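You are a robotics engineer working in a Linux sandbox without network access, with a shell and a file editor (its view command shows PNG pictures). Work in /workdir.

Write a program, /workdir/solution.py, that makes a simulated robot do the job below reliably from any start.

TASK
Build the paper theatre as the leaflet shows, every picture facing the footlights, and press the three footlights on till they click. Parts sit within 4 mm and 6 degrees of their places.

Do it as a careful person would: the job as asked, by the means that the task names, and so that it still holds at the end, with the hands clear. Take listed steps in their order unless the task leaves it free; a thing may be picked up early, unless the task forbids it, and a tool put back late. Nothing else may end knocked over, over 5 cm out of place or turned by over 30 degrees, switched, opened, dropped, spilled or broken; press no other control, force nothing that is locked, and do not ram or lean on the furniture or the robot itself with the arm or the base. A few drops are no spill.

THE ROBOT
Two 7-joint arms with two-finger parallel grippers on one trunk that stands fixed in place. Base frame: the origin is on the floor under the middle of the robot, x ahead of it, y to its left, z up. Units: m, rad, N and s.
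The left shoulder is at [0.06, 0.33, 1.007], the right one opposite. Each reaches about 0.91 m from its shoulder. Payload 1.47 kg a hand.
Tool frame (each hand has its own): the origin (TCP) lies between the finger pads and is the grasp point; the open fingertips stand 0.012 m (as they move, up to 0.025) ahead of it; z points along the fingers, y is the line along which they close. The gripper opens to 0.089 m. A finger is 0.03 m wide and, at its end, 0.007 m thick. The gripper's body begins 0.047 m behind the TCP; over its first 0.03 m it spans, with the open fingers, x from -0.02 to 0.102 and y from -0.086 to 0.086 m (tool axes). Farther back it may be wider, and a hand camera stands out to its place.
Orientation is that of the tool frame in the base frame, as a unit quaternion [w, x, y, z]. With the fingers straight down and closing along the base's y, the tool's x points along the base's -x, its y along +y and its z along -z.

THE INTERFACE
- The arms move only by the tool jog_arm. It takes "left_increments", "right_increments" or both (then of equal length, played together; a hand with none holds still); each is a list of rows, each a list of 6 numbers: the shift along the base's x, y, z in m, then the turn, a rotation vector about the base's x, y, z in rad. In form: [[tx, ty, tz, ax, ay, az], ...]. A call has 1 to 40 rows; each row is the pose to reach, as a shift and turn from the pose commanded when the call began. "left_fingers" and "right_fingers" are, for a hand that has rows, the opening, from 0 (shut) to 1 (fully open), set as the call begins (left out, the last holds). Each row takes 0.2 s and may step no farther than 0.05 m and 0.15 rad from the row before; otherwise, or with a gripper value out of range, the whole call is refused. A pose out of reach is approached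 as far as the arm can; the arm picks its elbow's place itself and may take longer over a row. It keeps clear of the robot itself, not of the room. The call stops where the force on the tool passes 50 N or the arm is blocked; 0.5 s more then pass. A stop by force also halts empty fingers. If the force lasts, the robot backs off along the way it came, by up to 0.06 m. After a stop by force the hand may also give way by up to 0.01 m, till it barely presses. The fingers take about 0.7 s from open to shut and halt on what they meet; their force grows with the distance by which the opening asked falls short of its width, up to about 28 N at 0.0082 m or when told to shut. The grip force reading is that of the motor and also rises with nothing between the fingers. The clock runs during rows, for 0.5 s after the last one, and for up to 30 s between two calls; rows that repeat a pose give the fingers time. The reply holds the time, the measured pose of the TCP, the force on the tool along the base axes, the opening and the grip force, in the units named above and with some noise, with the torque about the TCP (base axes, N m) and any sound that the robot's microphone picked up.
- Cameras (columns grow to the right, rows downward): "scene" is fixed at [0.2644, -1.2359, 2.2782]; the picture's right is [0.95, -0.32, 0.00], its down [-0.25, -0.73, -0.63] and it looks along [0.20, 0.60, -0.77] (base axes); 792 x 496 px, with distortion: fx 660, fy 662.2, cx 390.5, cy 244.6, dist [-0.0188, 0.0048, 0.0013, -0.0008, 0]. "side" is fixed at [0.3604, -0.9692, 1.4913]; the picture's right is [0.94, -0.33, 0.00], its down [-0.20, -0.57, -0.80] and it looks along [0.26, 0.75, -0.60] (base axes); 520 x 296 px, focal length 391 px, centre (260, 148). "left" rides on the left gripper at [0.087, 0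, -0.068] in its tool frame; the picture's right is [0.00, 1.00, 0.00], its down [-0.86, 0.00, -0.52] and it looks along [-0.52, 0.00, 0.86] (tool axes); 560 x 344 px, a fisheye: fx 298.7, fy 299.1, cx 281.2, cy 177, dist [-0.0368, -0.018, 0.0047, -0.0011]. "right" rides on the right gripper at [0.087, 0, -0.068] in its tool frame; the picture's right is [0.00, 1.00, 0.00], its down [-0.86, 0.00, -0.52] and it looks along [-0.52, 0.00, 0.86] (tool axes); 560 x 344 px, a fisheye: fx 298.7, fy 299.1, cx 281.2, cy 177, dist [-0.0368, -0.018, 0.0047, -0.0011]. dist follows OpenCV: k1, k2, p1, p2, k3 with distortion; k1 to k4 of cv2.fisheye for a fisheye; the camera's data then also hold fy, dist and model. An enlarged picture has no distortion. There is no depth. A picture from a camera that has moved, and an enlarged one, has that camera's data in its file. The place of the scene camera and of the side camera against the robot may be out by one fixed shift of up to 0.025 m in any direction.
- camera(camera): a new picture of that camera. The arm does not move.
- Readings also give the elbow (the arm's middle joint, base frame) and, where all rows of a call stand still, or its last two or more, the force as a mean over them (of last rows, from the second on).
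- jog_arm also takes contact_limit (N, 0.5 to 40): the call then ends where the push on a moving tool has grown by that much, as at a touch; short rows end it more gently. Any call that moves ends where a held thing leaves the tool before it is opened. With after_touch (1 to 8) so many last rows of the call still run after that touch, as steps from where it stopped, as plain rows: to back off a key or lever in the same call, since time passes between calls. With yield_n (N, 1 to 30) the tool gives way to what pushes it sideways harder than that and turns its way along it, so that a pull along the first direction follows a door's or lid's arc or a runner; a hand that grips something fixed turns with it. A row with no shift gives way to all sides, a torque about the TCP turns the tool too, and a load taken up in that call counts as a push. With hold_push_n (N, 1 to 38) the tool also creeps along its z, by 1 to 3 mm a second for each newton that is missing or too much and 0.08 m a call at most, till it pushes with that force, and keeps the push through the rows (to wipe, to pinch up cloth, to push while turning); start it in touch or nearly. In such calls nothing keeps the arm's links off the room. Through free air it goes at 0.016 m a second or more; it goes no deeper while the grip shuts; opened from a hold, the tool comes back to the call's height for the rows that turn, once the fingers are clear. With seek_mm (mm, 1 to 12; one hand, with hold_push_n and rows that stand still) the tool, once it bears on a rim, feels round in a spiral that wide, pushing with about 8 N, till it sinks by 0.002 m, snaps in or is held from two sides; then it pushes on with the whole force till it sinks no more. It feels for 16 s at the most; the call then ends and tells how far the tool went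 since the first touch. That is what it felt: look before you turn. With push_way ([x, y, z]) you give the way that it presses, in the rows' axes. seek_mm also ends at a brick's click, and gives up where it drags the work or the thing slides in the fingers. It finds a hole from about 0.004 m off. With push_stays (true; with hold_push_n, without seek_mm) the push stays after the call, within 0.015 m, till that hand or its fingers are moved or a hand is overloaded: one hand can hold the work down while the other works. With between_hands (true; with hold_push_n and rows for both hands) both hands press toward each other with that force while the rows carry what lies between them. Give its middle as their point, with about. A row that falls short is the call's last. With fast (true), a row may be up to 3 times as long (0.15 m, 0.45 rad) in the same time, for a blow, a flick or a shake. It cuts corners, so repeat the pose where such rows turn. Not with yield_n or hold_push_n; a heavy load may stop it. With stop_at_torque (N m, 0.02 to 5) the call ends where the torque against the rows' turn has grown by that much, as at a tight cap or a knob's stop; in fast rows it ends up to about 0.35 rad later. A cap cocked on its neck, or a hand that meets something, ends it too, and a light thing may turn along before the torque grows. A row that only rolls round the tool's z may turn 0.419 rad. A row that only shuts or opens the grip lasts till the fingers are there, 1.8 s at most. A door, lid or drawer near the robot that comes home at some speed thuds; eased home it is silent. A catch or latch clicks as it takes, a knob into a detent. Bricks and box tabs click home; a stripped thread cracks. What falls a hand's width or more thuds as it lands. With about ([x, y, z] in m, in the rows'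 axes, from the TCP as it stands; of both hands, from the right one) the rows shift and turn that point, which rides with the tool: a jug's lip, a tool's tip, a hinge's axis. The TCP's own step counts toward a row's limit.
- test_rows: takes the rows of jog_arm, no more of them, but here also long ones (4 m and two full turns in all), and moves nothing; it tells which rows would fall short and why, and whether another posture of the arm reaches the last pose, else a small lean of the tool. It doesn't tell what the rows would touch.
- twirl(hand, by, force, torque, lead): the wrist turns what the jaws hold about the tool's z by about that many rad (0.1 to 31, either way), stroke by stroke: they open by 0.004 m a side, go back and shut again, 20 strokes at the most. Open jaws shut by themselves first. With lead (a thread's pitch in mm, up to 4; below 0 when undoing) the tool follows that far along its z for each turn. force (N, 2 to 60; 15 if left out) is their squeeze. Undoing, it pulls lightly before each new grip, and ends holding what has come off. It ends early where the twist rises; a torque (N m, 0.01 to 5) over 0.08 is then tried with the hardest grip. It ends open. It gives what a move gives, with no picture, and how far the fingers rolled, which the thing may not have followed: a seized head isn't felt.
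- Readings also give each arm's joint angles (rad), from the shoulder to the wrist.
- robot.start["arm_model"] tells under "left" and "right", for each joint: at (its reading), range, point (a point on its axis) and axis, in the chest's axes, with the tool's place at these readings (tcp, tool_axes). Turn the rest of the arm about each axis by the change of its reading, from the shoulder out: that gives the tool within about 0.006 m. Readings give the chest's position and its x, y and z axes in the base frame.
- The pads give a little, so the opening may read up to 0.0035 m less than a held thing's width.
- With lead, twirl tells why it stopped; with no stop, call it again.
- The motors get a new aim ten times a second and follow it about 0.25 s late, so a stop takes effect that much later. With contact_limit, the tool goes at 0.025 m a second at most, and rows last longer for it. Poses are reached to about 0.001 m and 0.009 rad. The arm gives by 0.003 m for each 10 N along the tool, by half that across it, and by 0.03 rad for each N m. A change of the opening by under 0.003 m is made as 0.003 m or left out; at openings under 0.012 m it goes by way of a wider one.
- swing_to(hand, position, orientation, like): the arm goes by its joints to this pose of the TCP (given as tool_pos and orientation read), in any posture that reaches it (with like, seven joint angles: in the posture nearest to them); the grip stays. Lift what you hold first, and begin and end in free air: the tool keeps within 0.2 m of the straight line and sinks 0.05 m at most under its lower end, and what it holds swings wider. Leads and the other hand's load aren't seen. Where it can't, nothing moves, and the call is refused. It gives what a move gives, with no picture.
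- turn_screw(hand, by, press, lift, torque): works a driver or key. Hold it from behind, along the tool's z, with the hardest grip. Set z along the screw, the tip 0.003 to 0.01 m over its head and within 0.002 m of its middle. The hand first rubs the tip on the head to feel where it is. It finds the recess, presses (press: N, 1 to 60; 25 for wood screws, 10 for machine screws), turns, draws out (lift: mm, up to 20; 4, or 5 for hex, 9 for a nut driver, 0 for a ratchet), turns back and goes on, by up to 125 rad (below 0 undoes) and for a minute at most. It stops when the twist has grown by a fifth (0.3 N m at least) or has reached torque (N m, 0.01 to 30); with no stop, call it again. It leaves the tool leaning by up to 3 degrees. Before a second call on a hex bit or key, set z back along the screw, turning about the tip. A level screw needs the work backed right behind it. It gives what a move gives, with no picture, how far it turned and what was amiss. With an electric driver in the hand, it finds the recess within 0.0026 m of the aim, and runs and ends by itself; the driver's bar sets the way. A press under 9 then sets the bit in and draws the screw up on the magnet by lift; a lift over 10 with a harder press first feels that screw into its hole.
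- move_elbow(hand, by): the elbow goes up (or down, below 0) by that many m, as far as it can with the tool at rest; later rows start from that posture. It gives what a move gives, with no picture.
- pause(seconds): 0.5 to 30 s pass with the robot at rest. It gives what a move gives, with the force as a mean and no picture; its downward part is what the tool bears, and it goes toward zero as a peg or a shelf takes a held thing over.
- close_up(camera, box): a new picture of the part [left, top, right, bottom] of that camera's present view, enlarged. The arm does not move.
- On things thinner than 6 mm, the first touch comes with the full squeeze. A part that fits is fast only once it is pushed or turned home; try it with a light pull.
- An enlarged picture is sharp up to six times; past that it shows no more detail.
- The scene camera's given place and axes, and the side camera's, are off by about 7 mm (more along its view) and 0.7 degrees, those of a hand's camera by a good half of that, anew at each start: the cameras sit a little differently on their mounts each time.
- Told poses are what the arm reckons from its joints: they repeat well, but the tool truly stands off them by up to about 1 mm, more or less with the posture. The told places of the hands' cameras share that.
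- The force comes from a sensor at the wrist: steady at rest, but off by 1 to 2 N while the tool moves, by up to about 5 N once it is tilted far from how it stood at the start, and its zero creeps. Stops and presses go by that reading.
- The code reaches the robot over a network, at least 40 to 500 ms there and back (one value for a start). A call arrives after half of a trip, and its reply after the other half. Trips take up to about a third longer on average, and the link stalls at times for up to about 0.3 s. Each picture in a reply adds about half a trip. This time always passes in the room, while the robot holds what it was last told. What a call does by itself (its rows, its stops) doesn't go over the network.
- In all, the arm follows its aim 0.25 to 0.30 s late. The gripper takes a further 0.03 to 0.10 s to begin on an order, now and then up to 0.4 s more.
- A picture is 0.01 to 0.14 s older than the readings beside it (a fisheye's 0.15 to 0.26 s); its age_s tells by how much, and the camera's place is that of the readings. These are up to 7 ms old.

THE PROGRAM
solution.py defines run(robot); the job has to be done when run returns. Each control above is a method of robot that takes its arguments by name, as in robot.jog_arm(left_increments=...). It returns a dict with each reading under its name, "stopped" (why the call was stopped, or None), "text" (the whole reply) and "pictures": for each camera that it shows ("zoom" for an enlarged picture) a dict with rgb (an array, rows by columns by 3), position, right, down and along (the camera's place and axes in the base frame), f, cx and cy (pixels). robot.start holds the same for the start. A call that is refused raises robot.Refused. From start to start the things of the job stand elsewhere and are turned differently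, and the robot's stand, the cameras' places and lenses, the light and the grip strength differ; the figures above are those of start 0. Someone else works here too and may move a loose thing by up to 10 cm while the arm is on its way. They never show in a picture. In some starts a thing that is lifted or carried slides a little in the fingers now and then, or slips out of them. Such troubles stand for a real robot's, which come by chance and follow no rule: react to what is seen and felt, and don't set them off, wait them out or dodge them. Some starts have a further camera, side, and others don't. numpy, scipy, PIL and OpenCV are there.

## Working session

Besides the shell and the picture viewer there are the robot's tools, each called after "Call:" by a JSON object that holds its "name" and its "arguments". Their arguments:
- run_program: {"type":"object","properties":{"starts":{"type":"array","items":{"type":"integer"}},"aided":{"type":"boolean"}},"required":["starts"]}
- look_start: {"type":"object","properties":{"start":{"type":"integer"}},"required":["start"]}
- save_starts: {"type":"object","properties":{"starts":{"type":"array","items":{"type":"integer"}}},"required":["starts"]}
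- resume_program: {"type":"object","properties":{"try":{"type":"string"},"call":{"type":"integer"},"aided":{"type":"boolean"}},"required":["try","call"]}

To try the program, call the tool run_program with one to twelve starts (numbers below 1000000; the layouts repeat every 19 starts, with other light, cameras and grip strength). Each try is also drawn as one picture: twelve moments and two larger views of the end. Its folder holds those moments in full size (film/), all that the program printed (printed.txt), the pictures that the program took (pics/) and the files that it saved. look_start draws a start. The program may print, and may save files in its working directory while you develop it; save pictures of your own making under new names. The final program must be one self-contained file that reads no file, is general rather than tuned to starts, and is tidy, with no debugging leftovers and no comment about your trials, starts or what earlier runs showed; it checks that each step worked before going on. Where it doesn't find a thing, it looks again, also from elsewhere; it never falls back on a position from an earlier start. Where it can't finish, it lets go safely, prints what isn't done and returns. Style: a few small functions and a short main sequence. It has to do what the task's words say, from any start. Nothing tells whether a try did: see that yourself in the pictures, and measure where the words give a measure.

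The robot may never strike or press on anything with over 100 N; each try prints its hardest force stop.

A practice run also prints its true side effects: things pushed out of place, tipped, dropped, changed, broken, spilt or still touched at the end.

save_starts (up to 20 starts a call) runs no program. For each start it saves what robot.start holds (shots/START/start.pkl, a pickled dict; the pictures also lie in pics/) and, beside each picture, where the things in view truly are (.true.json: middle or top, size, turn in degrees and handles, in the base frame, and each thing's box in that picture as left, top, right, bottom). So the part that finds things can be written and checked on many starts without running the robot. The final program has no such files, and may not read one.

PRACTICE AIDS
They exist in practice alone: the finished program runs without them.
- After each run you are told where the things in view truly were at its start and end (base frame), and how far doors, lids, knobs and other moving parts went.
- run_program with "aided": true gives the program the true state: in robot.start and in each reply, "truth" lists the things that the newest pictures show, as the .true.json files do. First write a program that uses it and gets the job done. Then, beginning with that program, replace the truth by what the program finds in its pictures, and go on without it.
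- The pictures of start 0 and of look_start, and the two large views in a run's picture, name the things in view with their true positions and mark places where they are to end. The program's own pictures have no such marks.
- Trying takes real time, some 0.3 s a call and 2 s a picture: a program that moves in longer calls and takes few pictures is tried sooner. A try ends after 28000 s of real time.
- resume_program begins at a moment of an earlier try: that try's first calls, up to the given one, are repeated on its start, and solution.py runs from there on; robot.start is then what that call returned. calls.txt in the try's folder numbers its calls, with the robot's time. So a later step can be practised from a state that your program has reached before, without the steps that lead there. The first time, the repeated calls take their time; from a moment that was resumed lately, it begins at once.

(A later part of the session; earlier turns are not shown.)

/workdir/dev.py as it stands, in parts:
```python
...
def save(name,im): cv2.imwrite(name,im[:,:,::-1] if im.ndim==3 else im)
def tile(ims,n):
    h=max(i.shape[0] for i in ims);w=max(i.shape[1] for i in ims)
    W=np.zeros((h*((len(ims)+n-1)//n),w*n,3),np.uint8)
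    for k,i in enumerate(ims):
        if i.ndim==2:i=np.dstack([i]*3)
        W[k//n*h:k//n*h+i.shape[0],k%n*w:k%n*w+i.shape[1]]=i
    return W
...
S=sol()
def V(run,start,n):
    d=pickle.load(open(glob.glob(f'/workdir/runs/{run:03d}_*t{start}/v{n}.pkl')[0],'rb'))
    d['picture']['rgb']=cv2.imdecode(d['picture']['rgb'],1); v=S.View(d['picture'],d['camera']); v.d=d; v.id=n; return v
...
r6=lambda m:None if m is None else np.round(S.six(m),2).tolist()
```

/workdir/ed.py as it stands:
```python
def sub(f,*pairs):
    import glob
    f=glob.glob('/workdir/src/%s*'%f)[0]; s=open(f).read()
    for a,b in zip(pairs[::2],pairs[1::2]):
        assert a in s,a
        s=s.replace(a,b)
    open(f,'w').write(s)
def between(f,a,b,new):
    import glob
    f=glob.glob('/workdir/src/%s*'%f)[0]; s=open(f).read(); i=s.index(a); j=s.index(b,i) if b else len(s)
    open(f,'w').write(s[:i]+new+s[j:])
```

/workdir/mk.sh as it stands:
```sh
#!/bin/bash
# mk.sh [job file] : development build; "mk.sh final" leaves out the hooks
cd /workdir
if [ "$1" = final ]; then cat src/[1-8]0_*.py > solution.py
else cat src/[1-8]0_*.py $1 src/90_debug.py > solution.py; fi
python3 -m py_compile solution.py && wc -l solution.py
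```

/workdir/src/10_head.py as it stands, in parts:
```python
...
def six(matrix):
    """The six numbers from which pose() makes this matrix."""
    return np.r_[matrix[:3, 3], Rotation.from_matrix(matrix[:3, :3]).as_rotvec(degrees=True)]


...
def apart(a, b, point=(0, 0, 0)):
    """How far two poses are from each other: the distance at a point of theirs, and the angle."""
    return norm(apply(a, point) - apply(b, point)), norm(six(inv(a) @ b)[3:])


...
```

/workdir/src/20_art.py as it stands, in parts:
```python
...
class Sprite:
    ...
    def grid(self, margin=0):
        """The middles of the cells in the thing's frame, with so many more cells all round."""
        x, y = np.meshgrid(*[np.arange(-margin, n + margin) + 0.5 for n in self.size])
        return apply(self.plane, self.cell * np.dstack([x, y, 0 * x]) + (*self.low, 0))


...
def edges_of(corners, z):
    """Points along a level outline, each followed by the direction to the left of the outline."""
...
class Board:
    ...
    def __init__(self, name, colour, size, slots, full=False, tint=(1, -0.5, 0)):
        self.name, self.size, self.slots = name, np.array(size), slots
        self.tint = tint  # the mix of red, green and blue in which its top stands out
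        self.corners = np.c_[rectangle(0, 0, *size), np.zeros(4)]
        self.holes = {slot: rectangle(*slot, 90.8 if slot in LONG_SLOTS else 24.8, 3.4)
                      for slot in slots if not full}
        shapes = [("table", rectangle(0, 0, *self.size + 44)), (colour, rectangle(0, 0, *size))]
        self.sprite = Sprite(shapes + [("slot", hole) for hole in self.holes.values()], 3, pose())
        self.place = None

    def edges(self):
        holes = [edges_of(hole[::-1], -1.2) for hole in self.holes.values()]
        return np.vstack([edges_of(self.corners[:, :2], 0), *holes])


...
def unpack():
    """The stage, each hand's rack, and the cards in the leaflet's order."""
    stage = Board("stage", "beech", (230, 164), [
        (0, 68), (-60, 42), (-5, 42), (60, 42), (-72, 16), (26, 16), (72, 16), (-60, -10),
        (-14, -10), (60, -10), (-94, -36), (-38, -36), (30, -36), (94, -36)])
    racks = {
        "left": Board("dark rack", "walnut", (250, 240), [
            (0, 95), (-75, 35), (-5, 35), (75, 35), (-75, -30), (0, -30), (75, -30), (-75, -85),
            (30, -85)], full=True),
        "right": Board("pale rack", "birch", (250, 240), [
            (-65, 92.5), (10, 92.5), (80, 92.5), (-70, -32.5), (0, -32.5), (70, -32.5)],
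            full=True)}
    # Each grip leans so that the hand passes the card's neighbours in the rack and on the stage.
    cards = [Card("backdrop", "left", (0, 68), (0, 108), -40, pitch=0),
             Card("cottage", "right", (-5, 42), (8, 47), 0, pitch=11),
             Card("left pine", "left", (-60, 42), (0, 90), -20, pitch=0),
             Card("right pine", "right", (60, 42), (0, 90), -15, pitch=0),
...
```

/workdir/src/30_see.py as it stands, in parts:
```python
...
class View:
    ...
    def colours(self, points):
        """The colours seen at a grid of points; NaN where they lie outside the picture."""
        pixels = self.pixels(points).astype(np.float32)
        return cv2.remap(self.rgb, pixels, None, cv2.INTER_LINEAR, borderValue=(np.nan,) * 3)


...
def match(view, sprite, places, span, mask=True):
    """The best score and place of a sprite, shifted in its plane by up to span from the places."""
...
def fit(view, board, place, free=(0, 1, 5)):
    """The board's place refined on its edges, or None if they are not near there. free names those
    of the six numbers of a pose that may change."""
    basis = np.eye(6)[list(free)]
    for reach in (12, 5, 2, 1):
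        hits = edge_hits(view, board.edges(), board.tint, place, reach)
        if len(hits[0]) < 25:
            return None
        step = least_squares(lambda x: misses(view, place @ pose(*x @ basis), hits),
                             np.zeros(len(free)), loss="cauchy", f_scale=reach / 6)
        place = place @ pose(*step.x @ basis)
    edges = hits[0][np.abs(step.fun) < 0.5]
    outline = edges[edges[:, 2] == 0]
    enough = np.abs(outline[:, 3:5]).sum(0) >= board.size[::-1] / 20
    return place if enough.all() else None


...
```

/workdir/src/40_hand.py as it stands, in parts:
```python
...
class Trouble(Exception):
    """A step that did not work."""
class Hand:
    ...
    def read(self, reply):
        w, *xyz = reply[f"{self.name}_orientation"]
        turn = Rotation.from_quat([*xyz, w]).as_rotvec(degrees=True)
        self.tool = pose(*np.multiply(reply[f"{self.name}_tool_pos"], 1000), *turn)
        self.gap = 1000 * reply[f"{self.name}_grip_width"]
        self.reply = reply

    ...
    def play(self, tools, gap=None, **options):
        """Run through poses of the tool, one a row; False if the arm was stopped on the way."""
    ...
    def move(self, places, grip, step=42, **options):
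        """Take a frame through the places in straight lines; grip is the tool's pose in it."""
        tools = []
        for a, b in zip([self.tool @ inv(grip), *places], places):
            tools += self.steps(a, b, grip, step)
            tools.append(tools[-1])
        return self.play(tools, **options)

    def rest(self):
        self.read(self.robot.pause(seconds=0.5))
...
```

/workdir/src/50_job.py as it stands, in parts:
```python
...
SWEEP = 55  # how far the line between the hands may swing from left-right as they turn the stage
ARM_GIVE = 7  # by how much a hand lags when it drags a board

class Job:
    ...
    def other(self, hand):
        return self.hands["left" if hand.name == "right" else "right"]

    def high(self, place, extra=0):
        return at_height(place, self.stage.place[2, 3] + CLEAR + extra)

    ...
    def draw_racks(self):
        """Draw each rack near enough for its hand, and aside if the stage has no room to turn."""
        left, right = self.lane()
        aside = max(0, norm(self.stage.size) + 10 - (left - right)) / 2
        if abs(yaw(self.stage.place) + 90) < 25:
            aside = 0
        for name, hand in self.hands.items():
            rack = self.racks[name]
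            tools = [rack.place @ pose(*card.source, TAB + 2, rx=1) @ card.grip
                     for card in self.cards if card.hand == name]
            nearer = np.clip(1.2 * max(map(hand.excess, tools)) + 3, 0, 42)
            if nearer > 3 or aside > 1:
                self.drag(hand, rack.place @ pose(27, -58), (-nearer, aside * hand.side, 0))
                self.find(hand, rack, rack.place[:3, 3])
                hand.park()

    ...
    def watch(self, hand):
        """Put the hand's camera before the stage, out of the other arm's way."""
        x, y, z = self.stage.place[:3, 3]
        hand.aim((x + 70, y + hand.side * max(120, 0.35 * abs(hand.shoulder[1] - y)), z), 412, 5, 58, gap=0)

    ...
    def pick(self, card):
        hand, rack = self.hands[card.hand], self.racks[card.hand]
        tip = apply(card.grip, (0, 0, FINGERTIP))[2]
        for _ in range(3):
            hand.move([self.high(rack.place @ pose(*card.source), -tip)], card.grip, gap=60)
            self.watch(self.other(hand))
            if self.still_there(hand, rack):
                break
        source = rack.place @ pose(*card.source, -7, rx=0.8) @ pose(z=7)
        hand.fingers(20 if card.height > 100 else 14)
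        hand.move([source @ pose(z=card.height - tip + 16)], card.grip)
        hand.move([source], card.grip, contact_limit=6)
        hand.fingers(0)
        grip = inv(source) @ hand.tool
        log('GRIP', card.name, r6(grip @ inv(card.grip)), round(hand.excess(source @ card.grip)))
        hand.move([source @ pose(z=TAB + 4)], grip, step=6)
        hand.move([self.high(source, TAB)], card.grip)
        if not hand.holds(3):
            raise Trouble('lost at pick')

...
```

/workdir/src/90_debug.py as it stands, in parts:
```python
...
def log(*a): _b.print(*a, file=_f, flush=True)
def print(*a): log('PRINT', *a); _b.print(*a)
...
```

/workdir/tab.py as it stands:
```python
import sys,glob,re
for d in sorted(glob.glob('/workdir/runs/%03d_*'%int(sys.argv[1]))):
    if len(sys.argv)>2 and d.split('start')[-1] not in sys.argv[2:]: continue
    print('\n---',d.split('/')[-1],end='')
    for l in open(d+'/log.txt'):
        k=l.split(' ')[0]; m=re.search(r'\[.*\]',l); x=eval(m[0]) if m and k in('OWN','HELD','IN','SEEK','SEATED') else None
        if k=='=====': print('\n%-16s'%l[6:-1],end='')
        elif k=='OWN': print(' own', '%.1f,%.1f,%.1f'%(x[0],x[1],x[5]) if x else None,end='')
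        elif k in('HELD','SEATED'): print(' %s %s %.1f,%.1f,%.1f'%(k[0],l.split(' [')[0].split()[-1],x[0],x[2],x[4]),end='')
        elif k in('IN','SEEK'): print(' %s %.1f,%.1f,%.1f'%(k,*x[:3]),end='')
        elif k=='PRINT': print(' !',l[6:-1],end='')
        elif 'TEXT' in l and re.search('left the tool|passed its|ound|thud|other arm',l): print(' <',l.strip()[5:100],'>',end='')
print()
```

Call:
{"name": "run_program", "arguments": {"starts": [0,11,8], "aided": true}}

```text
start 0: the program ran to its end; ended at 474 s after 187 calls; force stops 0; side effects: none; picture: runs/015_start0/film.png
truly, at the start (base frame, m): theatre stage middle [0.693, -0.146, 0.758], turned 90.0 degrees; night sky backdrop middle [0.779, 0.136, 0.814], turned -90.0 degrees; pine cut-out middle [0.72, 0.21, 0.81], turned -90.0 degrees; pine cut-out middle [0.783, -0.497, 0.81], turned -80.0 degrees; cottage cut-out middle [0.635, -0.37, 0.782], turned -80.0 degrees; left oak cut-out middle [0.774, -0.43, 0.809], turned -80.0 degrees; right oak cut-out middle [0.72, 0.063, 0.809], turned -90.0 degrees; deer cut-out middle [0.656, 0.135, 0.785], turned -90.0 degrees; fern cut-out middle [0.655, 0.21, 0.77], turned -90.0 degrees; fern cut-out middle [0.658, -0.508, 0.77], turned -80.0 degrees; fox cut-out middle [0.656, 0.06, 0.774], turned -90.0 degrees; toadstool cut-out middle [0.647, -0.439, 0.769], turned -80.0 degrees; hare cut-out middle [0.6, 0.209, 0.773], turned -90.0 degrees; left curtain pillar middle [0.719, 0.133, 0.819], turned -90.0 degrees; right curtain pillar middle [0.76, -0.346, 0.819], turned -80.0 degrees; star crest middle [0.601, 0.104, 0.768], turned -90.0 degrees
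truly, at the end (base frame, m): theatre stage middle [0.594, -0.153, 0.758], turned -93.0 degrees; night sky backdrop middle [0.662, -0.157, 0.825], turned -93.0 degrees; pine cut-out middle [0.638, -0.096, 0.821], turned -93.0 degrees; pine cut-out middle [0.633, -0.215, 0.821], turned -93.0 degrees; cottage cut-out middle [0.636, -0.151, 0.793], turned -93.0 degrees; left oak cut-out middle [0.749, -0.433, 0.809], turned -81.0 degrees; right oak cut-out middle [0.72, 0.063, 0.809], turned -90.0 degrees; deer cut-out middle [0.656, 0.135, 0.785], turned -90.0 degrees; fern cut-out middle [0.655, 0.21, 0.77], turned -90.0 degrees; fern cut-out middle [0.634, -0.51, 0.77], turned -81.0 degrees; fox cut-out middle [0.656, 0.06, 0.774], turned -90.0 degrees; toadstool cut-out middle [0.623, -0.441, 0.769], turned -81.0 degrees; hare cut-out middle [0.6, 0.209, 0.773], turned -90.0 degrees; left curtain pillar middle [0.719, 0.133, 0.819], turned -90.0 degrees; right curtain pillar middle [0.735, -0.349, 0.819], turned -81.0 degrees; star crest middle [0.601, 0.104, 0.768], turned -90.0 degrees
<run_path>.Trouble: lost at pick

start 11: the program ran to its end; ended at 308 s after 157 calls; force stops 0; side effects: none; picture: runs/015_start11/film.png
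truly, at the start (base frame, m): theatre stage middle [0.619, -0.046, 0.758], turned -94.0 degrees; night sky backdrop middle [0.726, 0.226, 0.814], turned -94.0 degrees; pine cut-out middle [0.673, 0.305, 0.81], turned -94.0 degrees; pine cut-out middle [0.725, -0.399, 0.81], turned -92.0 degrees; cottage cut-out middle [0.606, -0.244, 0.782], turned -92.0 degrees; left oak cut-out middle [0.729, -0.331, 0.809], turned -92.0 degrees; right oak cut-out middle [0.661, 0.158, 0.809], turned -94.0 degrees; deer cut-out middle [0.603, 0.235, 0.785], turned -94.0 degrees; fern cut-out middle [0.608, 0.309, 0.77], turned -94.0 degrees; fern cut-out middle [0.6, -0.384, 0.77], turned -92.0 degrees; fox cut-out middle [0.598, 0.16, 0.774], turned -94.0 degrees; toadstool cut-out middle [0.603, -0.314, 0.769], turned -92.0 degrees; hare cut-out middle [0.554, 0.313, 0.773], turned -94.0 degrees; left curtain pillar middle [0.666, 0.228, 0.819], turned -94.0 degrees; right curtain pillar middle [0.733, -0.246, 0.819], turned -92.0 degrees; star crest middle [0.546, 0.209, 0.768], turned -94.0 degrees
truly, at the end (base frame, m): theatre stage middle [0.549, -0.036, 0.758], turned -90.0 degrees; night sky backdrop middle [0.617, -0.036, 0.825], turned -90.0 degrees; pine cut-out middle [0.591, 0.024, 0.821], turned -90.0 degrees; pine cut-out middle [0.59, -0.096, 0.821], turned -91.0 degrees; cottage cut-out middle [0.591, -0.031, 0.793], turned -91.0 degrees; left oak cut-out middle [0.729, -0.331, 0.809], turned -92.0 degrees; right oak cut-out middle [0.661, 0.158, 0.809], turned -94.0 degrees; deer cut-out middle [0.603, 0.235, 0.785], turned -94.0 degrees; fern cut-out middle [0.608, 0.309, 0.77], turned -94.0 degrees; fern cut-out middle [0.6, -0.384, 0.77], turned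 -92.0 degrees; fox cut-out middle [0.598, 0.16, 0.774], turned -94.0 degrees; toadstool cut-out middle [0.603, -0.314, 0.769], turned -92.0 degrees; hare cut-out middle [0.554, 0.313, 0.773], turned -94.0 degrees; left curtain pillar middle [0.666, 0.228, 0.819], turned -94.0 degrees; right curtain pillar middle [0.733, -0.246, 0.819], turned -92.0 degrees; star crest middle [0.546, 0.209, 0.768], turned -94.0 degrees
<run_path>.Trouble: lost at pick

start 8: the program ran to its end; ended at 477 s after 237 calls; force stops 4, the hardest at 70 N; side effects: none; picture: runs/015_start8/film.png
truly, at the start (base frame, m): theatre stage middle [0.551, -0.098, 0.758], turned -93.0 degrees; night sky backdrop middle [0.668, 0.185, 0.814], turned -90.0 degrees; pine cut-out middle [0.61, 0.26, 0.81], turned -90.0 degrees; pine cut-out middle [0.67, -0.445, 0.81], turned -90.0 degrees; cottage cut-out middle [0.545, -0.295, 0.782], turned -90.0 degrees; left oak cut-out middle [0.672, -0.377, 0.809], turned -90.0 degrees; right oak cut-out middle [0.608, 0.113, 0.809], turned -90.0 degrees; deer cut-out middle [0.545, 0.186, 0.785], turned -90.0 degrees; fern cut-out middle [0.545, 0.26, 0.77], turned -90.0 degrees; fern cut-out middle [0.545, -0.435, 0.77], turned -90.0 degrees; fox cut-out middle [0.545, 0.11, 0.774], turned -90.0 degrees; toadstool cut-out middle [0.545, -0.365, 0.769], turned -90.0 degrees; hare cut-out middle [0.49, 0.26, 0.773], turned -90.0 degrees; left curtain pillar middle [0.608, 0.183, 0.819], turned -90.0 degrees; right curtain pillar middle [0.672, -0.292, 0.819], turned -90.0 degrees; star crest middle [0.49, 0.155, 0.768], turned -90.0 degrees
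truly, at the end (base frame, m): theatre stage middle [0.481, -0.087, 0.758], turned -90.0 degrees; night sky backdrop middle [0.552, -0.087, 0.825], turned -90.0 degrees; pine cut-out middle [0.523, -0.027, 0.821], turned -90.0 degrees; pine cut-out middle [0.522, -0.147, 0.821], turned -90.0 degrees; cottage cut-out middle [0.523, -0.083, 0.793], turned -90.0 degrees; left oak cut-out middle [0.496, -0.017, 0.82], turned -90.0 degrees; right oak cut-out middle [0.495, -0.157, 0.82], turned -90.0 degrees; deer cut-out middle [0.497, -0.113, 0.796], turned -90.0 degrees; fern cut-out middle [0.545, 0.26, 0.77], turned -90.0 degrees; fern cut-out middle [0.545, -0.435, 0.77], turned -90.0 degrees; fox cut-out middle [0.545, 0.11, 0.774], turned -90.0 degrees; toadstool cut-out middle [0.545, -0.365, 0.769], turned -90.0 degrees; hare cut-out middle [0.49, 0.26, 0.773], turned -90.0 degrees; left curtain pillar middle [0.608, 0.183, 0.819], turned -90.0 degrees; right curtain pillar middle [0.672, -0.292, 0.819], turned -90.0 degrees; star crest middle [0.49, 0.155, 0.768], turned -90.0 degrees
<run_path>.Trouble: lost at pick
```

```bash
cd /workdir && python3 tab.py 15; for s in 0 11 8; do grep -B9 "^Traceback" runs/015_start$s/log.txt | cut -c1-170; done; grep -h "^deer (\|^fox (" runs/015_*/log.txt
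```

```text
--- 015_start0
backdrop 96      own 593.4,-153.1,-93.0 H 0.8 0.5,0.0,-0.0 IN -0.1,0.0,0.6 S 0.77 -0.0,0.0,0.0
cottage 116      own None H 0.91 -0.0,-3.0,-0.6 IN -0.7,-0.0,11.0 S 0.91 0.5,0.0,0.0
left pine 138    own 593.2,-152.9,-93.0 H 0.89 -0.5,-1.5,0.6 IN -0.4,-0.4,0.8 S 0.85 -0.5,0.0,0.0
right pine 158   own None H 0.89 -1.0,-3.5,-0.0 IN 0.5,0.5,0.2 S 0.85 -0.5,-1.0,0.0
deer 178         ! <run_path>.Trouble: lost at pick
--- 015_start11
backdrop 66      own 548.9,-35.8,-90.4 H 0.81 -0.5,0.0,-0.0 IN -0.1,0.2,0.8 S 0.77 0.0,0.0,0.0
cottage 86       own None H 0.91 2.0,-2.5,-0.0 IN 0.2,-0.1,11.2 S 0.91 0.5,0.0,0.0
left pine 108    own 548.9,-35.0,-90.4 H 0.89 -1.0,-0.5,-0.6 IN -0.9,-0.4,0.2 S 0.86 -0.5,0.0,0.0
right pine 128   own None H 0.88 1.0,-4.0,-0.0 IN 0.5,-0.2,-0.2 S 0.85 0.5,-0.5,0.0
deer 148         ! <run_path>.Trouble: lost at pick
--- 015_start8
backdrop 86      own 480.3,-88.2,-90.3 H 0.79 0.0,-1.5,-0.0 IN -0.3,0.6,-0.2 S 0.76 -0.5,-0.5,0.0
cottage 106      own 481.5,-87.6,-90.3 H 0.89 0.0,-0.5,-0.0 IN 0.3,-0.2,10.7 S 0.89 0.0,1.5,-0.4
left pine 128    own 480.9,-87.7,-90.3 H 0.88 0.5,-1.5,0.0 IN -0.5,-0.5,0.1 S 0.85 -0.5,-0.5,0.0
right pine 148   own 480.7,-88.1,-90.2 H 0.87 1.0,-1.5,0.0 IN 0.4,-0.4,-0.1 S 0.83 0.5,0.0,-0.4
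deer 168         own 480.4,-87.4,-90.3 H 0.71 0.0,-0.5,1.2 IN -0.1,0.4,0.4 S 0.69 -0.0,0.0,0.4
right oak 188    own 480.3,-87.7,-90.3 H 0.77 -0.5,-0.5,0.0 IN -0.4,-0.7,0.4 S 0.86 0.5,-0.5,-0.4
left oak 208     own 481.6,-87.6,-90.3 H 0.8 -0.0,-1.5,0.0 IN -1.0,-0.4,0.4 S 0.8 -0.5,-0.5,0.0
fox 228          < stopped in row 11 (left hand): the force on the tool passed its limit at 70 N (the readings are > < right hand out of reach, approached as far as the arm can: row 5 (row 5: the arm would meet the > < stopped in row 11 (left hand): the force on the tool passed its limit at 55 N (the readings are > < stopped in row 6 (left hand): the force on the tool passed its limit at 57 N (the readings are  > ! <run_path>.Trouble: lost at pick
  #181 view 43 l still_there/pick (560, 560)
   fit v43 dark rack from [684.7, 136.51, 758.74, 0.0, 0.0, -89.74] moved [0.81, 1.32, 0.0, 0.0, 0.0, -0.02]
  #182 t463.3 l fingers/pick n2 at [600.2, 124.4, 952.9] e [-0.6, -0.5, 0.2, -0.0, -0.2, -0.1] F [0.4, 0.3, 0.1] gap 14.0 0.1 q7 -1.6 
  #183 t465.2 l pick n5 at [599.9, 123.9, 862.2] e [0.4, 0.1, -0.6, -0.0, 0.2, -0.1] F [0.5, 0.3, 0.0] gap 14.0 0.1 q7 -1.7 
  #184 t467.6 l pick n2 at [599.8, 123.5, 832.5] e [-0.2, -0.3, 0.7, -0.0, 0.2, -0.1] F [0.6, 0.5, 0.7] gap 14.0 0.0 q7 -1.8 
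  #185 t469.2 l fingers/pick n2 at [599.7, 123.5, 832.7] e [-0.1, 0.0, 0.2, -0.0, -0.5, 0.0] F [0.3, 0.4, 0.3] gap 0.0 22.5 q7 -1.8 
GRIP deer [0.31, 0.14, 0.88, 0.32, -0.05, -0.05] -163
  #186 t471.3 l pick n5 at [599.5, 124.1, 850.2] e [0.1, 0.6, -0.5, -0.2, 0.0, -0.0] F [0.4, 0.2, -0.3] gap 0.0 22.4 q7 -1.8 
  #187 t473.3 l pick n5 at [600.3, 123.7, 1017.1] e [0.3, -0.1, 0.8, 0.2, 0.1, 0.1] F [0.8, 0.4, -0.2] gap 0.0 22.4 q7 -1.5 
Traceback (most recent call last):
GRIP deer [-0.16, 0.78, 0.04, 0.27, -0.18, -0.21] -222
  #156 t306.0 l pick n5 at [546.9, 228.1, 850.1] e [-0.0, 0.1, -0.1, -0.0, 0.0, -0.0] F [-0.3, -0.2, 0.3] gap 0.0 22.9 q7 -2.0 
  #157 t307.7 l pick n5 at [546.9, 227.2, 1016.9] e [0.2, -0.4, 0.2, 0.1, 0.1, 0.3] F [-0.2, -0.2, 0.2] gap 0.0 22.8 q7 -1.7 
Traceback (most recent call last):
GRIP fox [62.89, -62.36, 92.58, 15.52, 7.05, -23.28] -215
  #236 t474.8 l pick n5 at [454.8, 51.4, 918.4] e [-0.8, -0.7, -1.2, 0.3, 0.0, -0.1] F [-2.9, -0.5, -2.7] gap 0.0 20.7 q7 -1.3 
  #237 t476.5 l pick n9 at [469.0, 59.3, 942.8] e [-64.3, -60.5, -54.1, 8.6, -11.3, -16.8] F [-0.8, 0.0, 0.4] gap 0.0 0.0 q7 -1.2 stopped in row 6 (
     TEXT stopped in row 6 (left hand): the force on the tool passed its limit at 57 N (the readings are from after the stop) (hand on the other arm); the commanded pose 
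Traceback (most recent call last):
deer (30, -85) 0.18 [0.14 0.18]
fox (75, -30) 0.27 [0.27 0.28]
deer (30, -85) 0.26 [0.14 0.26]
fox (75, -30) 0.18 [0.18 0.24]
deer (0, -30) 0.52 [0.18 0.52]
fox (75, -30) 0.53 [0.41 0.53]
```

```bash
cd /workdir && for s in 0 11 8; do grep -A9 "l sort_cards" runs/015_start$s/log.txt | cut -c1-60 | tr '\n' ';'; echo; done; grep -B1 "OWN.*None" runs/015_start0/log.txt | cut -c1-40; python3 -c "
from dev import *
ims=[V(15,s,n).picture['rgb'] for s,n in ((0,16),(11,16),(8,16),(0,32),(0,40),(0,36))]; save('v/a.png',tile(ims,3))"
```

```text
  #43 view 16 l sort_cards (560, 560);backdrop (0, 95) 0.37 [0.05 0.37];left pine (-75, 35) 0.47 [0.05 0.47];deer (30, -85) 0.18 [0.14 0.18];right oak (75, 35) 0.82 [0.12 0.82];fox (75, -30) 0.27 [0.27 0.28];left fern (0, -30) 0.35 [0.32 0.35];hare (-75, -30) 0.2 [0.2  0.29];left pillar (-5, 35) 0.77 [0.28 0.77];crest (-75, -85) 0.19 [0.15 0.19];
  #43 view 16 l sort_cards (560, 560);backdrop (0, 95) 0.37 [0.08 0.37];left pine (-75, 35) 0.43 [0.18 0.43];deer (30, -85) 0.26 [0.14 0.26];right oak (75, 35) 0.75 [0.11 0.75];fox (75, -30) 0.18 [0.18 0.24];left fern (0, -30) 0.36 [0.33 0.36];hare (-75, -85) 0.21 [0.21 0.21];left pillar (-5, 35) 0.76 [0.2  0.76];crest (-75, -30) 0.15 [0.16 0.2 ];
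  #43 view 16 l sort_cards (560, 560);backdrop (0, 95) 0.37 [0.05 0.37];left pine (-75, 35) 0.78 [0.1  0.78];deer (0, -30) 0.52 [0.18 0.52];right oak (75, 35) 0.82 [0.15 0.82];fox (75, -30) 0.53 [0.41 0.53];left fern (-75, -30) 0.49 [0.32 0.49];hare (30, -85) 0.2 [0.28 0.29];left pillar (-5, 35) 0.78 [0.35 0.78];crest (-75, -85) 0.2 [0.17 0.2 ];
   fit v32 stage from [593.4, -153.11, 7
OWN cottage None
--
   fit v40 stage from [593.19, -152.9, 7
OWN right pine None
```

View /workdir/v/a.png

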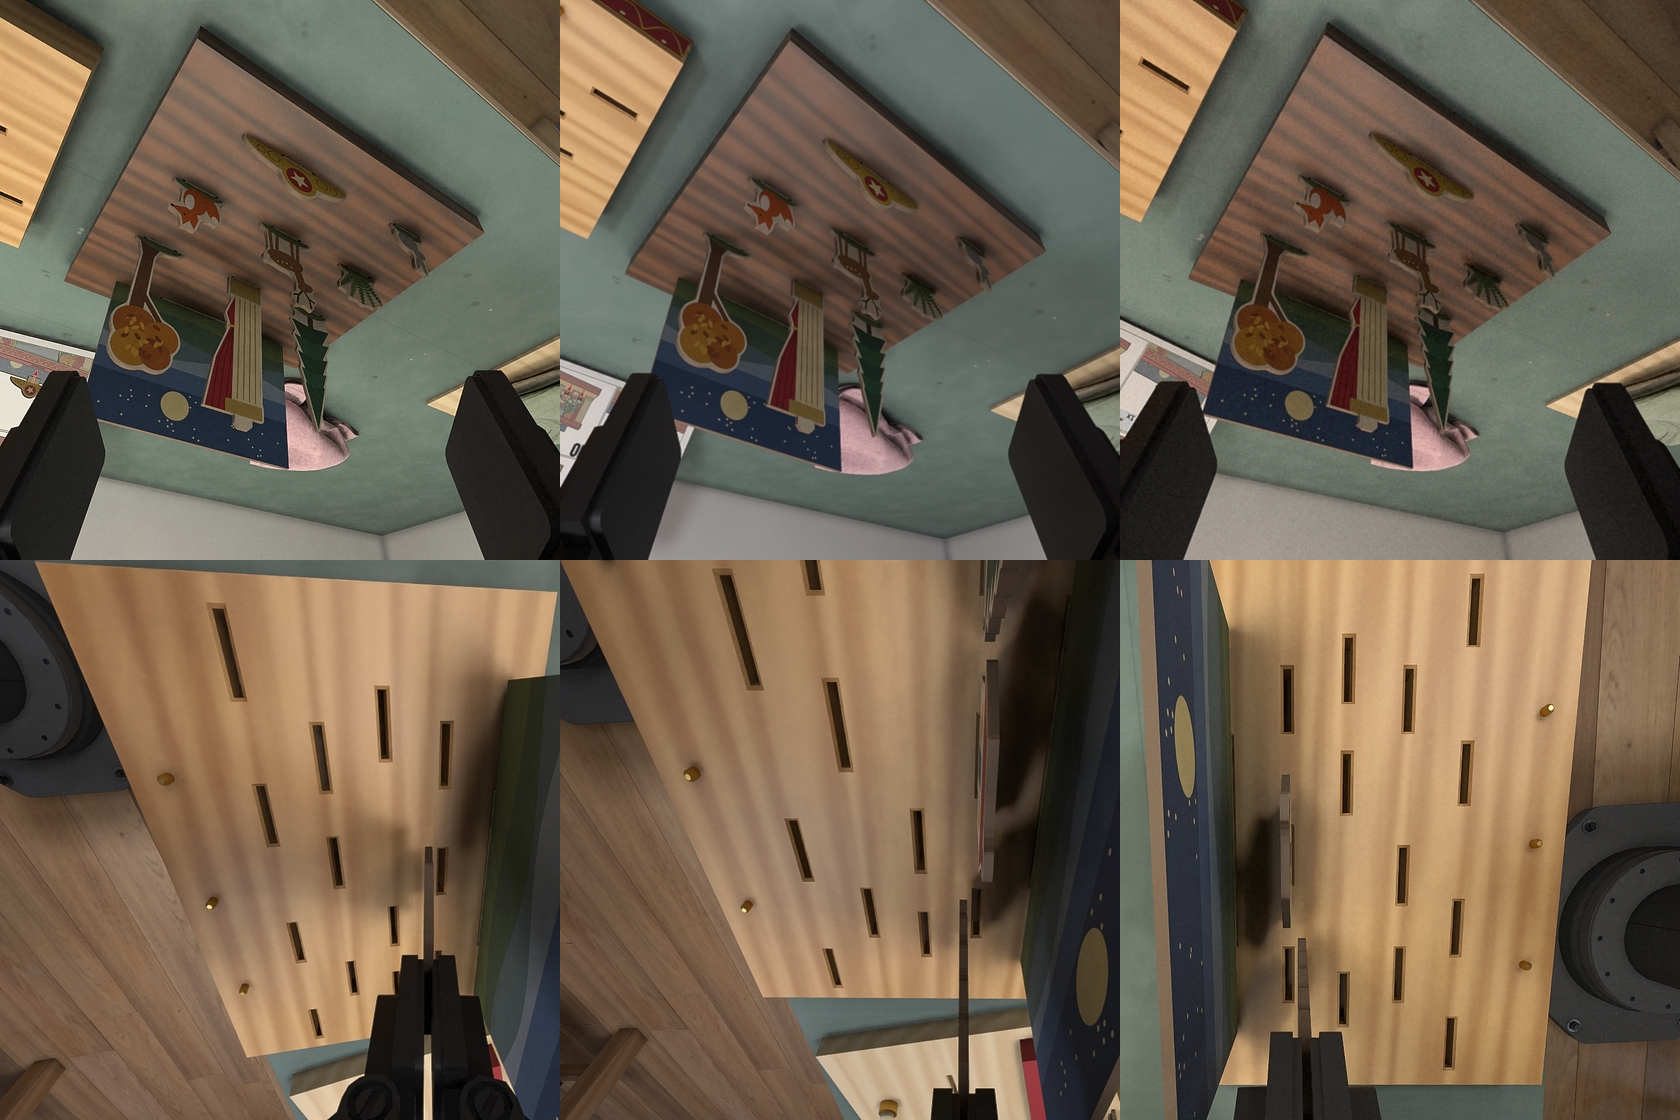

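```bash
cd /workdir && cat > e.py <<'E'
from dev import *
import re
pose,inv,apply=S.pose,S.inv,S.apply
stage,racks,cards=S.unpack(); R=racks['left']
src={'backdrop':(0,95),'left pine':(-75,35),'left pillar':(-5,35),'right oak':(75,35),'left fern':(-75,-30),'deer':(0,-30),'fox':(75,-30),'hare':(-75,-85),'crest':(30,-85)}
ims=[]
for st in (0,11,8):
    L=open(f'runs/015_start{st}/log.txt').read()
    m=re.search(r'fit v15 dark rack from (\[.*?\]) moved (\[.*?\])',L); P=pose(*eval(m[1]))@pose(*eval(m[2]))
    v=V(15,st,16); p=S.fit(v,R,P); print(st,r6(P),r6(inv(P)@p) if p is not None else None)
    for c in cards:
        if c.name in ('deer','fox','hare','crest','left fern'):
            pl=P@pose(*src[c.name]); s,q=S.match(v,c.sprite,[pl],10,c.sprite.grid()[...,2]>4); print('  ',c.name,round(s,2),r6(inv(pl)@q)[:3],end='')
            im=np.nan_to_num(v.colours(apply(pl,c.sprite.grid(20)))); ims.append(np.clip(im*1.8,0,255).astype(np.uint8)[::-1])
    print()
save('v/a.png',tile(ims,5))
E
python3 e.py
```

```text
0 [677.56, 134.76, 758.74, 0.0, 0.0, -89.77] [0.74, 7.46, 0.0, 0.0, 0.0, -0.01]
   deer 0.64 [6.5, 0.0, 9.0]   fox 0.75 [3.5, 0.0, 9.5]   left fern 0.76 [9.5, 0.0, 9.5]   hare 0.3 [10.0, 0.0, 10.0]   crest 0.36 [7.0, 0.0, 10.0]
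11 [624.96, 233.14, 759.1, -0.0, -0.0, -94.0] [-0.31, 7.89, 0.0, 0.0, 0.0, 0.05]
   deer 0.63 [7.0, 0.0, 10.0]   fox 0.71 [3.0, 0.0, 10.0]   left fern 0.67 [10.0, 0.0, 10.0]   hare 0.22 [6.0, 0.0, 4.0]   crest 0.2 [-2.5, 0.0, -7.5]
8 [568.94, 184.37, 759.15, -0.0, -0.0, -90.01] [-0.23, 5.28, 0.0, 0.0, 0.0, 0.24]
   deer 0.63 [4.5, 0.0, 6.0]   fox 0.74 [1.5, 0.0, 7.0]   left fern 0.71 [6.0, 0.0, 6.0]   hare 0.67 [8.5, 0.0, 9.0]   crest 0.69 [5.0, 0.0, 10.0]
```

View /workdir/v/a.png

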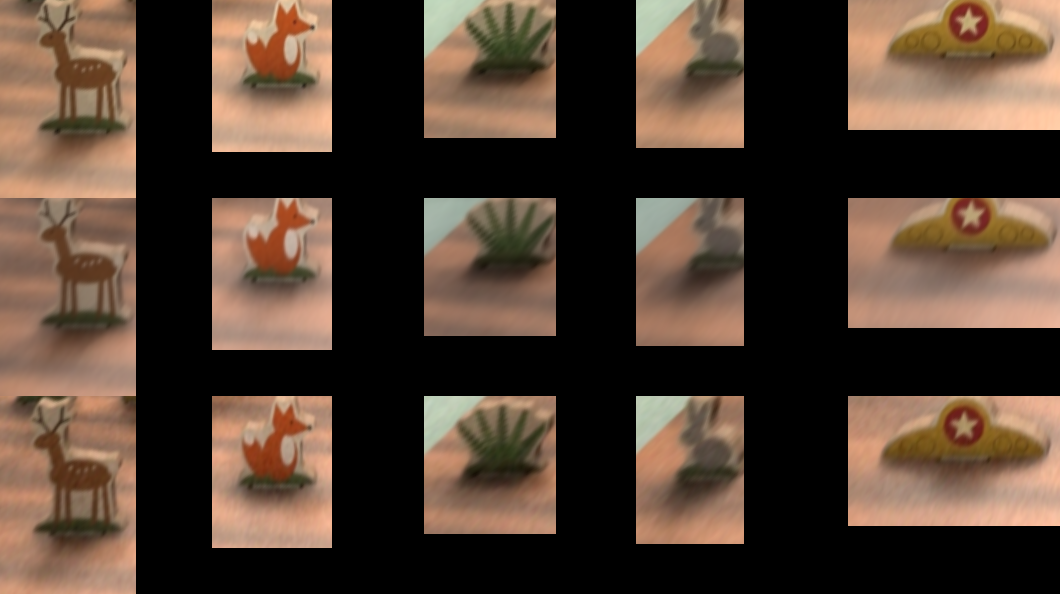

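```bash
cd /workdir && cat > e.py <<'E'
from dev import *
import re
pose,inv,apply=S.pose,S.inv,S.apply
stage,racks,cards=S.unpack()
for d in sorted(glob.glob('runs/01[45]_*')):
    run,st=int(d[5:8]),int(d.split('start')[1]); L=open(d+'/log.txt').read(); print(d)
    for m in list(re.finditer(r'fit v(\d+) dark rack from (\[.*?\]) moved',L))[:5]:
        v=V(run,st,int(m[1])); P=pose(*eval(m[2])); R=racks['left']; out=[]
        for t in ((1,-.5,0),(1,-1.3,0),(1,-0.9,-0.3)):
            R.tint=t; p=S.fit(v,R,P); out.append(None if p is None else np.round(S.six(p)[[0,1,5]],1).tolist())
        print('  ',m[1],*out)
E
python3 e.py
```

```text
runs/014_start0
   15 [678.1, 134.5, -89.8] [685.8, 134.6, -89.8] [685.8, 134.6, -89.8]
   29 [685.8, 135.2, -89.7] [686.1, 135.1, -89.8] [686.1, 135.1, -89.8]
runs/014_start11
   15 [624.9, 233.9, -94.0] None [614.3, 234.4, -94.2]
   21 [633.1, 233.0, -94.0] [634.4, 232.9, -94.0] [634.4, 232.9, -94.0]
runs/014_start2
   15 [618.0, 84.1, -90.1] [625.1, 84.5, -90.2] [625.1, 84.5, -90.2]
   21 [624.7, 84.3, -90.1] [626.3, 84.3, -90.2] [626.4, 84.2, -90.2]
runs/014_start7
   15 [694.1, 236.9, -87.7] [694.0, 237.1, -87.7] [694.0, 237.0, -87.7]
   20 [675.2, 243.2, -87.8] [651.4, 242.5, -87.7] None
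   25 [678.2, 243.6, -87.7] [678.5, 243.6, -87.6] [678.4, 243.6, -87.6]
runs/015_start0
   15 [677.6, 134.8, -89.8] [685.8, 134.8, -89.8] [685.8, 134.8, -89.8]
   27 [685.3, 135.2, -89.8] [685.7, 135.2, -89.8] [685.6, 135.2, -89.8]
   35 [684.7, 136.5, -89.7] [685.5, 135.8, -89.8] [685.5, 135.8, -89.8]
   43 [686.0, 135.7, -89.8] [685.5, 135.4, -89.7] [685.6, 135.6, -89.7]
runs/015_start11
   15 [625.0, 233.1, -94.0] None None
   21 [633.2, 231.9, -94.0] [633.7, 231.9, -94.0] [633.7, 231.9, -94.1]
   29 [633.5, 232.4, -93.9] [633.7, 232.3, -94.0] [633.7, 232.4, -94.0]
   37 [633.4, 233.3, -94.0] [633.0, 233.1, -93.9] [633.1, 233.2, -94.0]
runs/015_start8
   15 [568.9, 184.4, -90.0] [575.2, 184.4, -90.0] [575.2, 184.4, -90.0]
   25 [574.8, 184.0, -89.8] [574.9, 184.0, -89.8] [574.9, 184.0, -89.8]
   33 [575.4, 185.1, -89.8] [575.5, 185.1, -89.8] [575.5, 185.1, -89.8]
   41 [575.3, 185.4, -89.8] [575.3, 185.3, -89.8] [575.3, 185.3, -89.8]
   45 [574.5, 184.5, -89.8] [574.3, 184.4, -89.9] [574.3, 184.4, -89.9]
```

```bash
cd /workdir && python3 - <<'E'
from ed import *
sub('20','''(30, -85)], full=True),''','''(30, -85)], full=True, tint=(1, -1.3, 0)),''',
'''        self.place = None

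    def edges(self):
        holes = [edges_of(hole[::-1], -1.2) for hole in self.holes.values()]
        return np.vstack([edges_of(self.corners[:, :2], 0), *holes])
''','''        self.outline = edges_of(self.corners[:, :2], 0)
        if full:  # the tall cards hide its back
            self.sprite.mask &= self.sprite.grid()[..., 1] < 70
            self.outline = self.outline[self.outline[:, 1] < 110]
        self.place = None

    def edges(self):
        return np.vstack([self.outline, *[edges_of(hole[::-1], -1.2) for hole in self.holes.values()]])
''')
sub('30','''    edges = hits[0][np.abs(step.fun) < 0.5]
    outline = edges[edges[:, 2] == 0]
    enough = np.abs(outline[:, 3:5]).sum(0) >= board.size[::-1] / 20
''','''    enough = np.abs(hits[0][np.abs(step.fun) < 0.8, 3:5]).sum(0) >= board.size[::-1] / 10
''')
E
cat > e.py <<'E'
from dev import *
import re
pose,inv,apply=S.pose,S.inv,S.apply
stage,racks,cards=S.unpack(); B={'dark rack':racks['left'],'pale rack':racks['right'],'stage':stage}
f=lambda p:None if p is None else np.round(S.six(p)[[0,1,5]],1).tolist()
for d in sorted(glob.glob('runs/01[45]_*')):
    run,st=int(d[5:8]),int(d.split('start')[1]); L=open(d+'/log.txt').read(); print(d,end=' ')
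    for m in list(re.finditer(r'fit v(\d+) (.*?) from (\[.*?\]) moved',L)):
        v=V(run,st,int(m[1])); P=pose(*eval(m[3])); R=B[m[2]]
        if 'calib' in v.d['who']: continue
        if v.d['who'].startswith('find') and R is not stage:
            w=V(run,st,int(m[1])-1); s0,g=S.match(w,R.sprite,[pose(P[0,3]+30,P[1,3]-20,P[2,3],rz=t) for t in range(-132,-47,6)],220)
            s,P=S.match(v,R.sprite,[g@pose(rz=t) for t in range(-8,9,2)],50); p=S.fit(v,R,P); print('\n  ',m[2],round(s0,2),round(s,2),f(g),f(P),f(p),end=' ')
        else:
            p=S.fit(v,R,P)
            if p is None or S.apart(p,P)[0]>2.5: print(m[1],m[2],f(None if p is None else inv(P)@p),end=' ')
    print()
E
python3 e.py
```

```text
runs/014_start0 
   pale rack 0.69 0.82 [673.9, -434.1, -78.0] [676.8, -433.6, -80.0] [676.2, -436.2, -80.5] 
   dark rack 0.71 0.8 [680.6, 134.3, -90.0] [686.6, 134.3, -90.0] [685.8, 134.6, -89.8] 
   pale rack 0.66 0.74 [640.8, -437.9, -84.0] [643.8, -437.5, -82.0] [642.1, -436.7, -81.1] 29 dark rack [-0.7, 8.1, -0.0] 34 stage [-2.9, -5.2, 0.1] 
runs/014_start11 
   pale rack 0.69 0.82 [630.8, -311.7, -90.0] [633.6, -314.8, -92.0] [633.6, -313.5, -91.7] 
   dark rack 0.73 0.81 [626.2, 231.1, -96.0] [632.4, 233.6, -94.0] [633.7, 233.1, -94.0] 21 dark rack [0.3, 9.5, 0.0] 26 stage [-2.5, -3.6, -0.9] 
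runs/014_start2 
   pale rack 0.74 0.83 [628.5, -488.5, -90.0] [631.5, -488.6, -92.0] [630.4, -488.8, -91.4] 
   dark rack 0.73 0.77 [619.0, 83.6, -90.0] [625.0, 83.4, -92.0] [625.1, 84.5, -90.2] 21 dark rack [-0.1, 8.4, -0.1] 
runs/014_start7 
   pale rack 0.7 0.83 [668.3, -295.1, -90.0] [674.3, -294.9, -88.0] [672.7, -294.1, -88.0] 
   dark rack 0.67 0.71 [680.8, 240.6, -84.0] [692.7, 241.5, -86.0] [694.0, 237.1, -87.7] 
   pale rack 0.71 0.84 [663.6, -301.4, -90.0] [666.6, -301.3, -88.0] [666.8, -300.8, -88.4] 
   dark rack 0.71 0.77 [670.7, 244.2, -84.0] [679.7, 244.5, -88.0] [679.0, 243.6, -87.8] 25 dark rack [-0.2, 3.7, 0.0] 27 stage [3.8, 3.0, -2.3] 
runs/015_start0 
   pale rack 0.69 0.82 [672.0, -436.7, -78.0] [674.9, -436.2, -80.0] [676.1, -435.6, -80.4] 
   dark rack 0.71 0.79 [680.6, 134.2, -90.0] [686.6, 134.2, -90.0] [685.8, 134.8, -89.8] 
   pale rack 0.67 0.78 [653.1, -440.0, -84.0] [652.6, -437.1, -80.0] [652.9, -436.9, -80.7] 27 dark rack [-0.4, 8.2, -0.1] 40 stage [3.0, 0.2, 0.1] 
runs/015_start11 
   pale rack 0.69 0.82 [627.7, -311.5, -90.0] [633.6, -314.7, -92.0] [633.4, -312.9, -91.8] 
   dark rack 0.72 0.82 [624.6, 234.6, -90.0] [633.6, 233.9, -94.0] [633.3, 232.6, -94.0] 21 dark rack [0.7, 8.9, -0.1] 
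runs/015_start8 
   pale rack 0.67 0.8 [572.3, -364.5, -90.0] [575.3, -364.5, -90.0] [576.3, -365.2, -89.8] 
   dark rack 0.66 0.74 [565.4, 183.0, -90.0] [574.4, 186.0, -90.0] [575.2, 184.4, -90.0] 20 stage [2.6, -0.1, -0.9] 25 dark rack [0.4, 6.0, 0.2] 53 dark rack [-5.5, 9.3, 0.8] 
```

```bash
cd /workdir && python3 - <<'E'
from ed import *
sub('50','ARM_GIVE = 7','ARM_GIVE = 10','+ 3, 0, 42)','+ 3, 0, 38)',
'''            self.watch(self.other(hand))
''','',
'''        for _ in range(3):
            hand.move([self.high(rack.place''','''        self.watch(self.other(hand))
        for _ in range(3):
            hand.move([self.high(rack.place''')
sub('40','''        return self.play(tools, **options)

    def rest''','''        free = self.play(tools, **options)
        if "out of reach" in self.reply["text"] and apart(self.tool, tools[-1])[0] > 4:
            raise Trouble(f"the {self.name} arm did not reach its aim")
        if not free and "contact_limit" not in options:
            raise Trouble(self.reply["stopped"])
        return free

    def rest''')
E
./mk.sh
```

```text
824 solution.py
```

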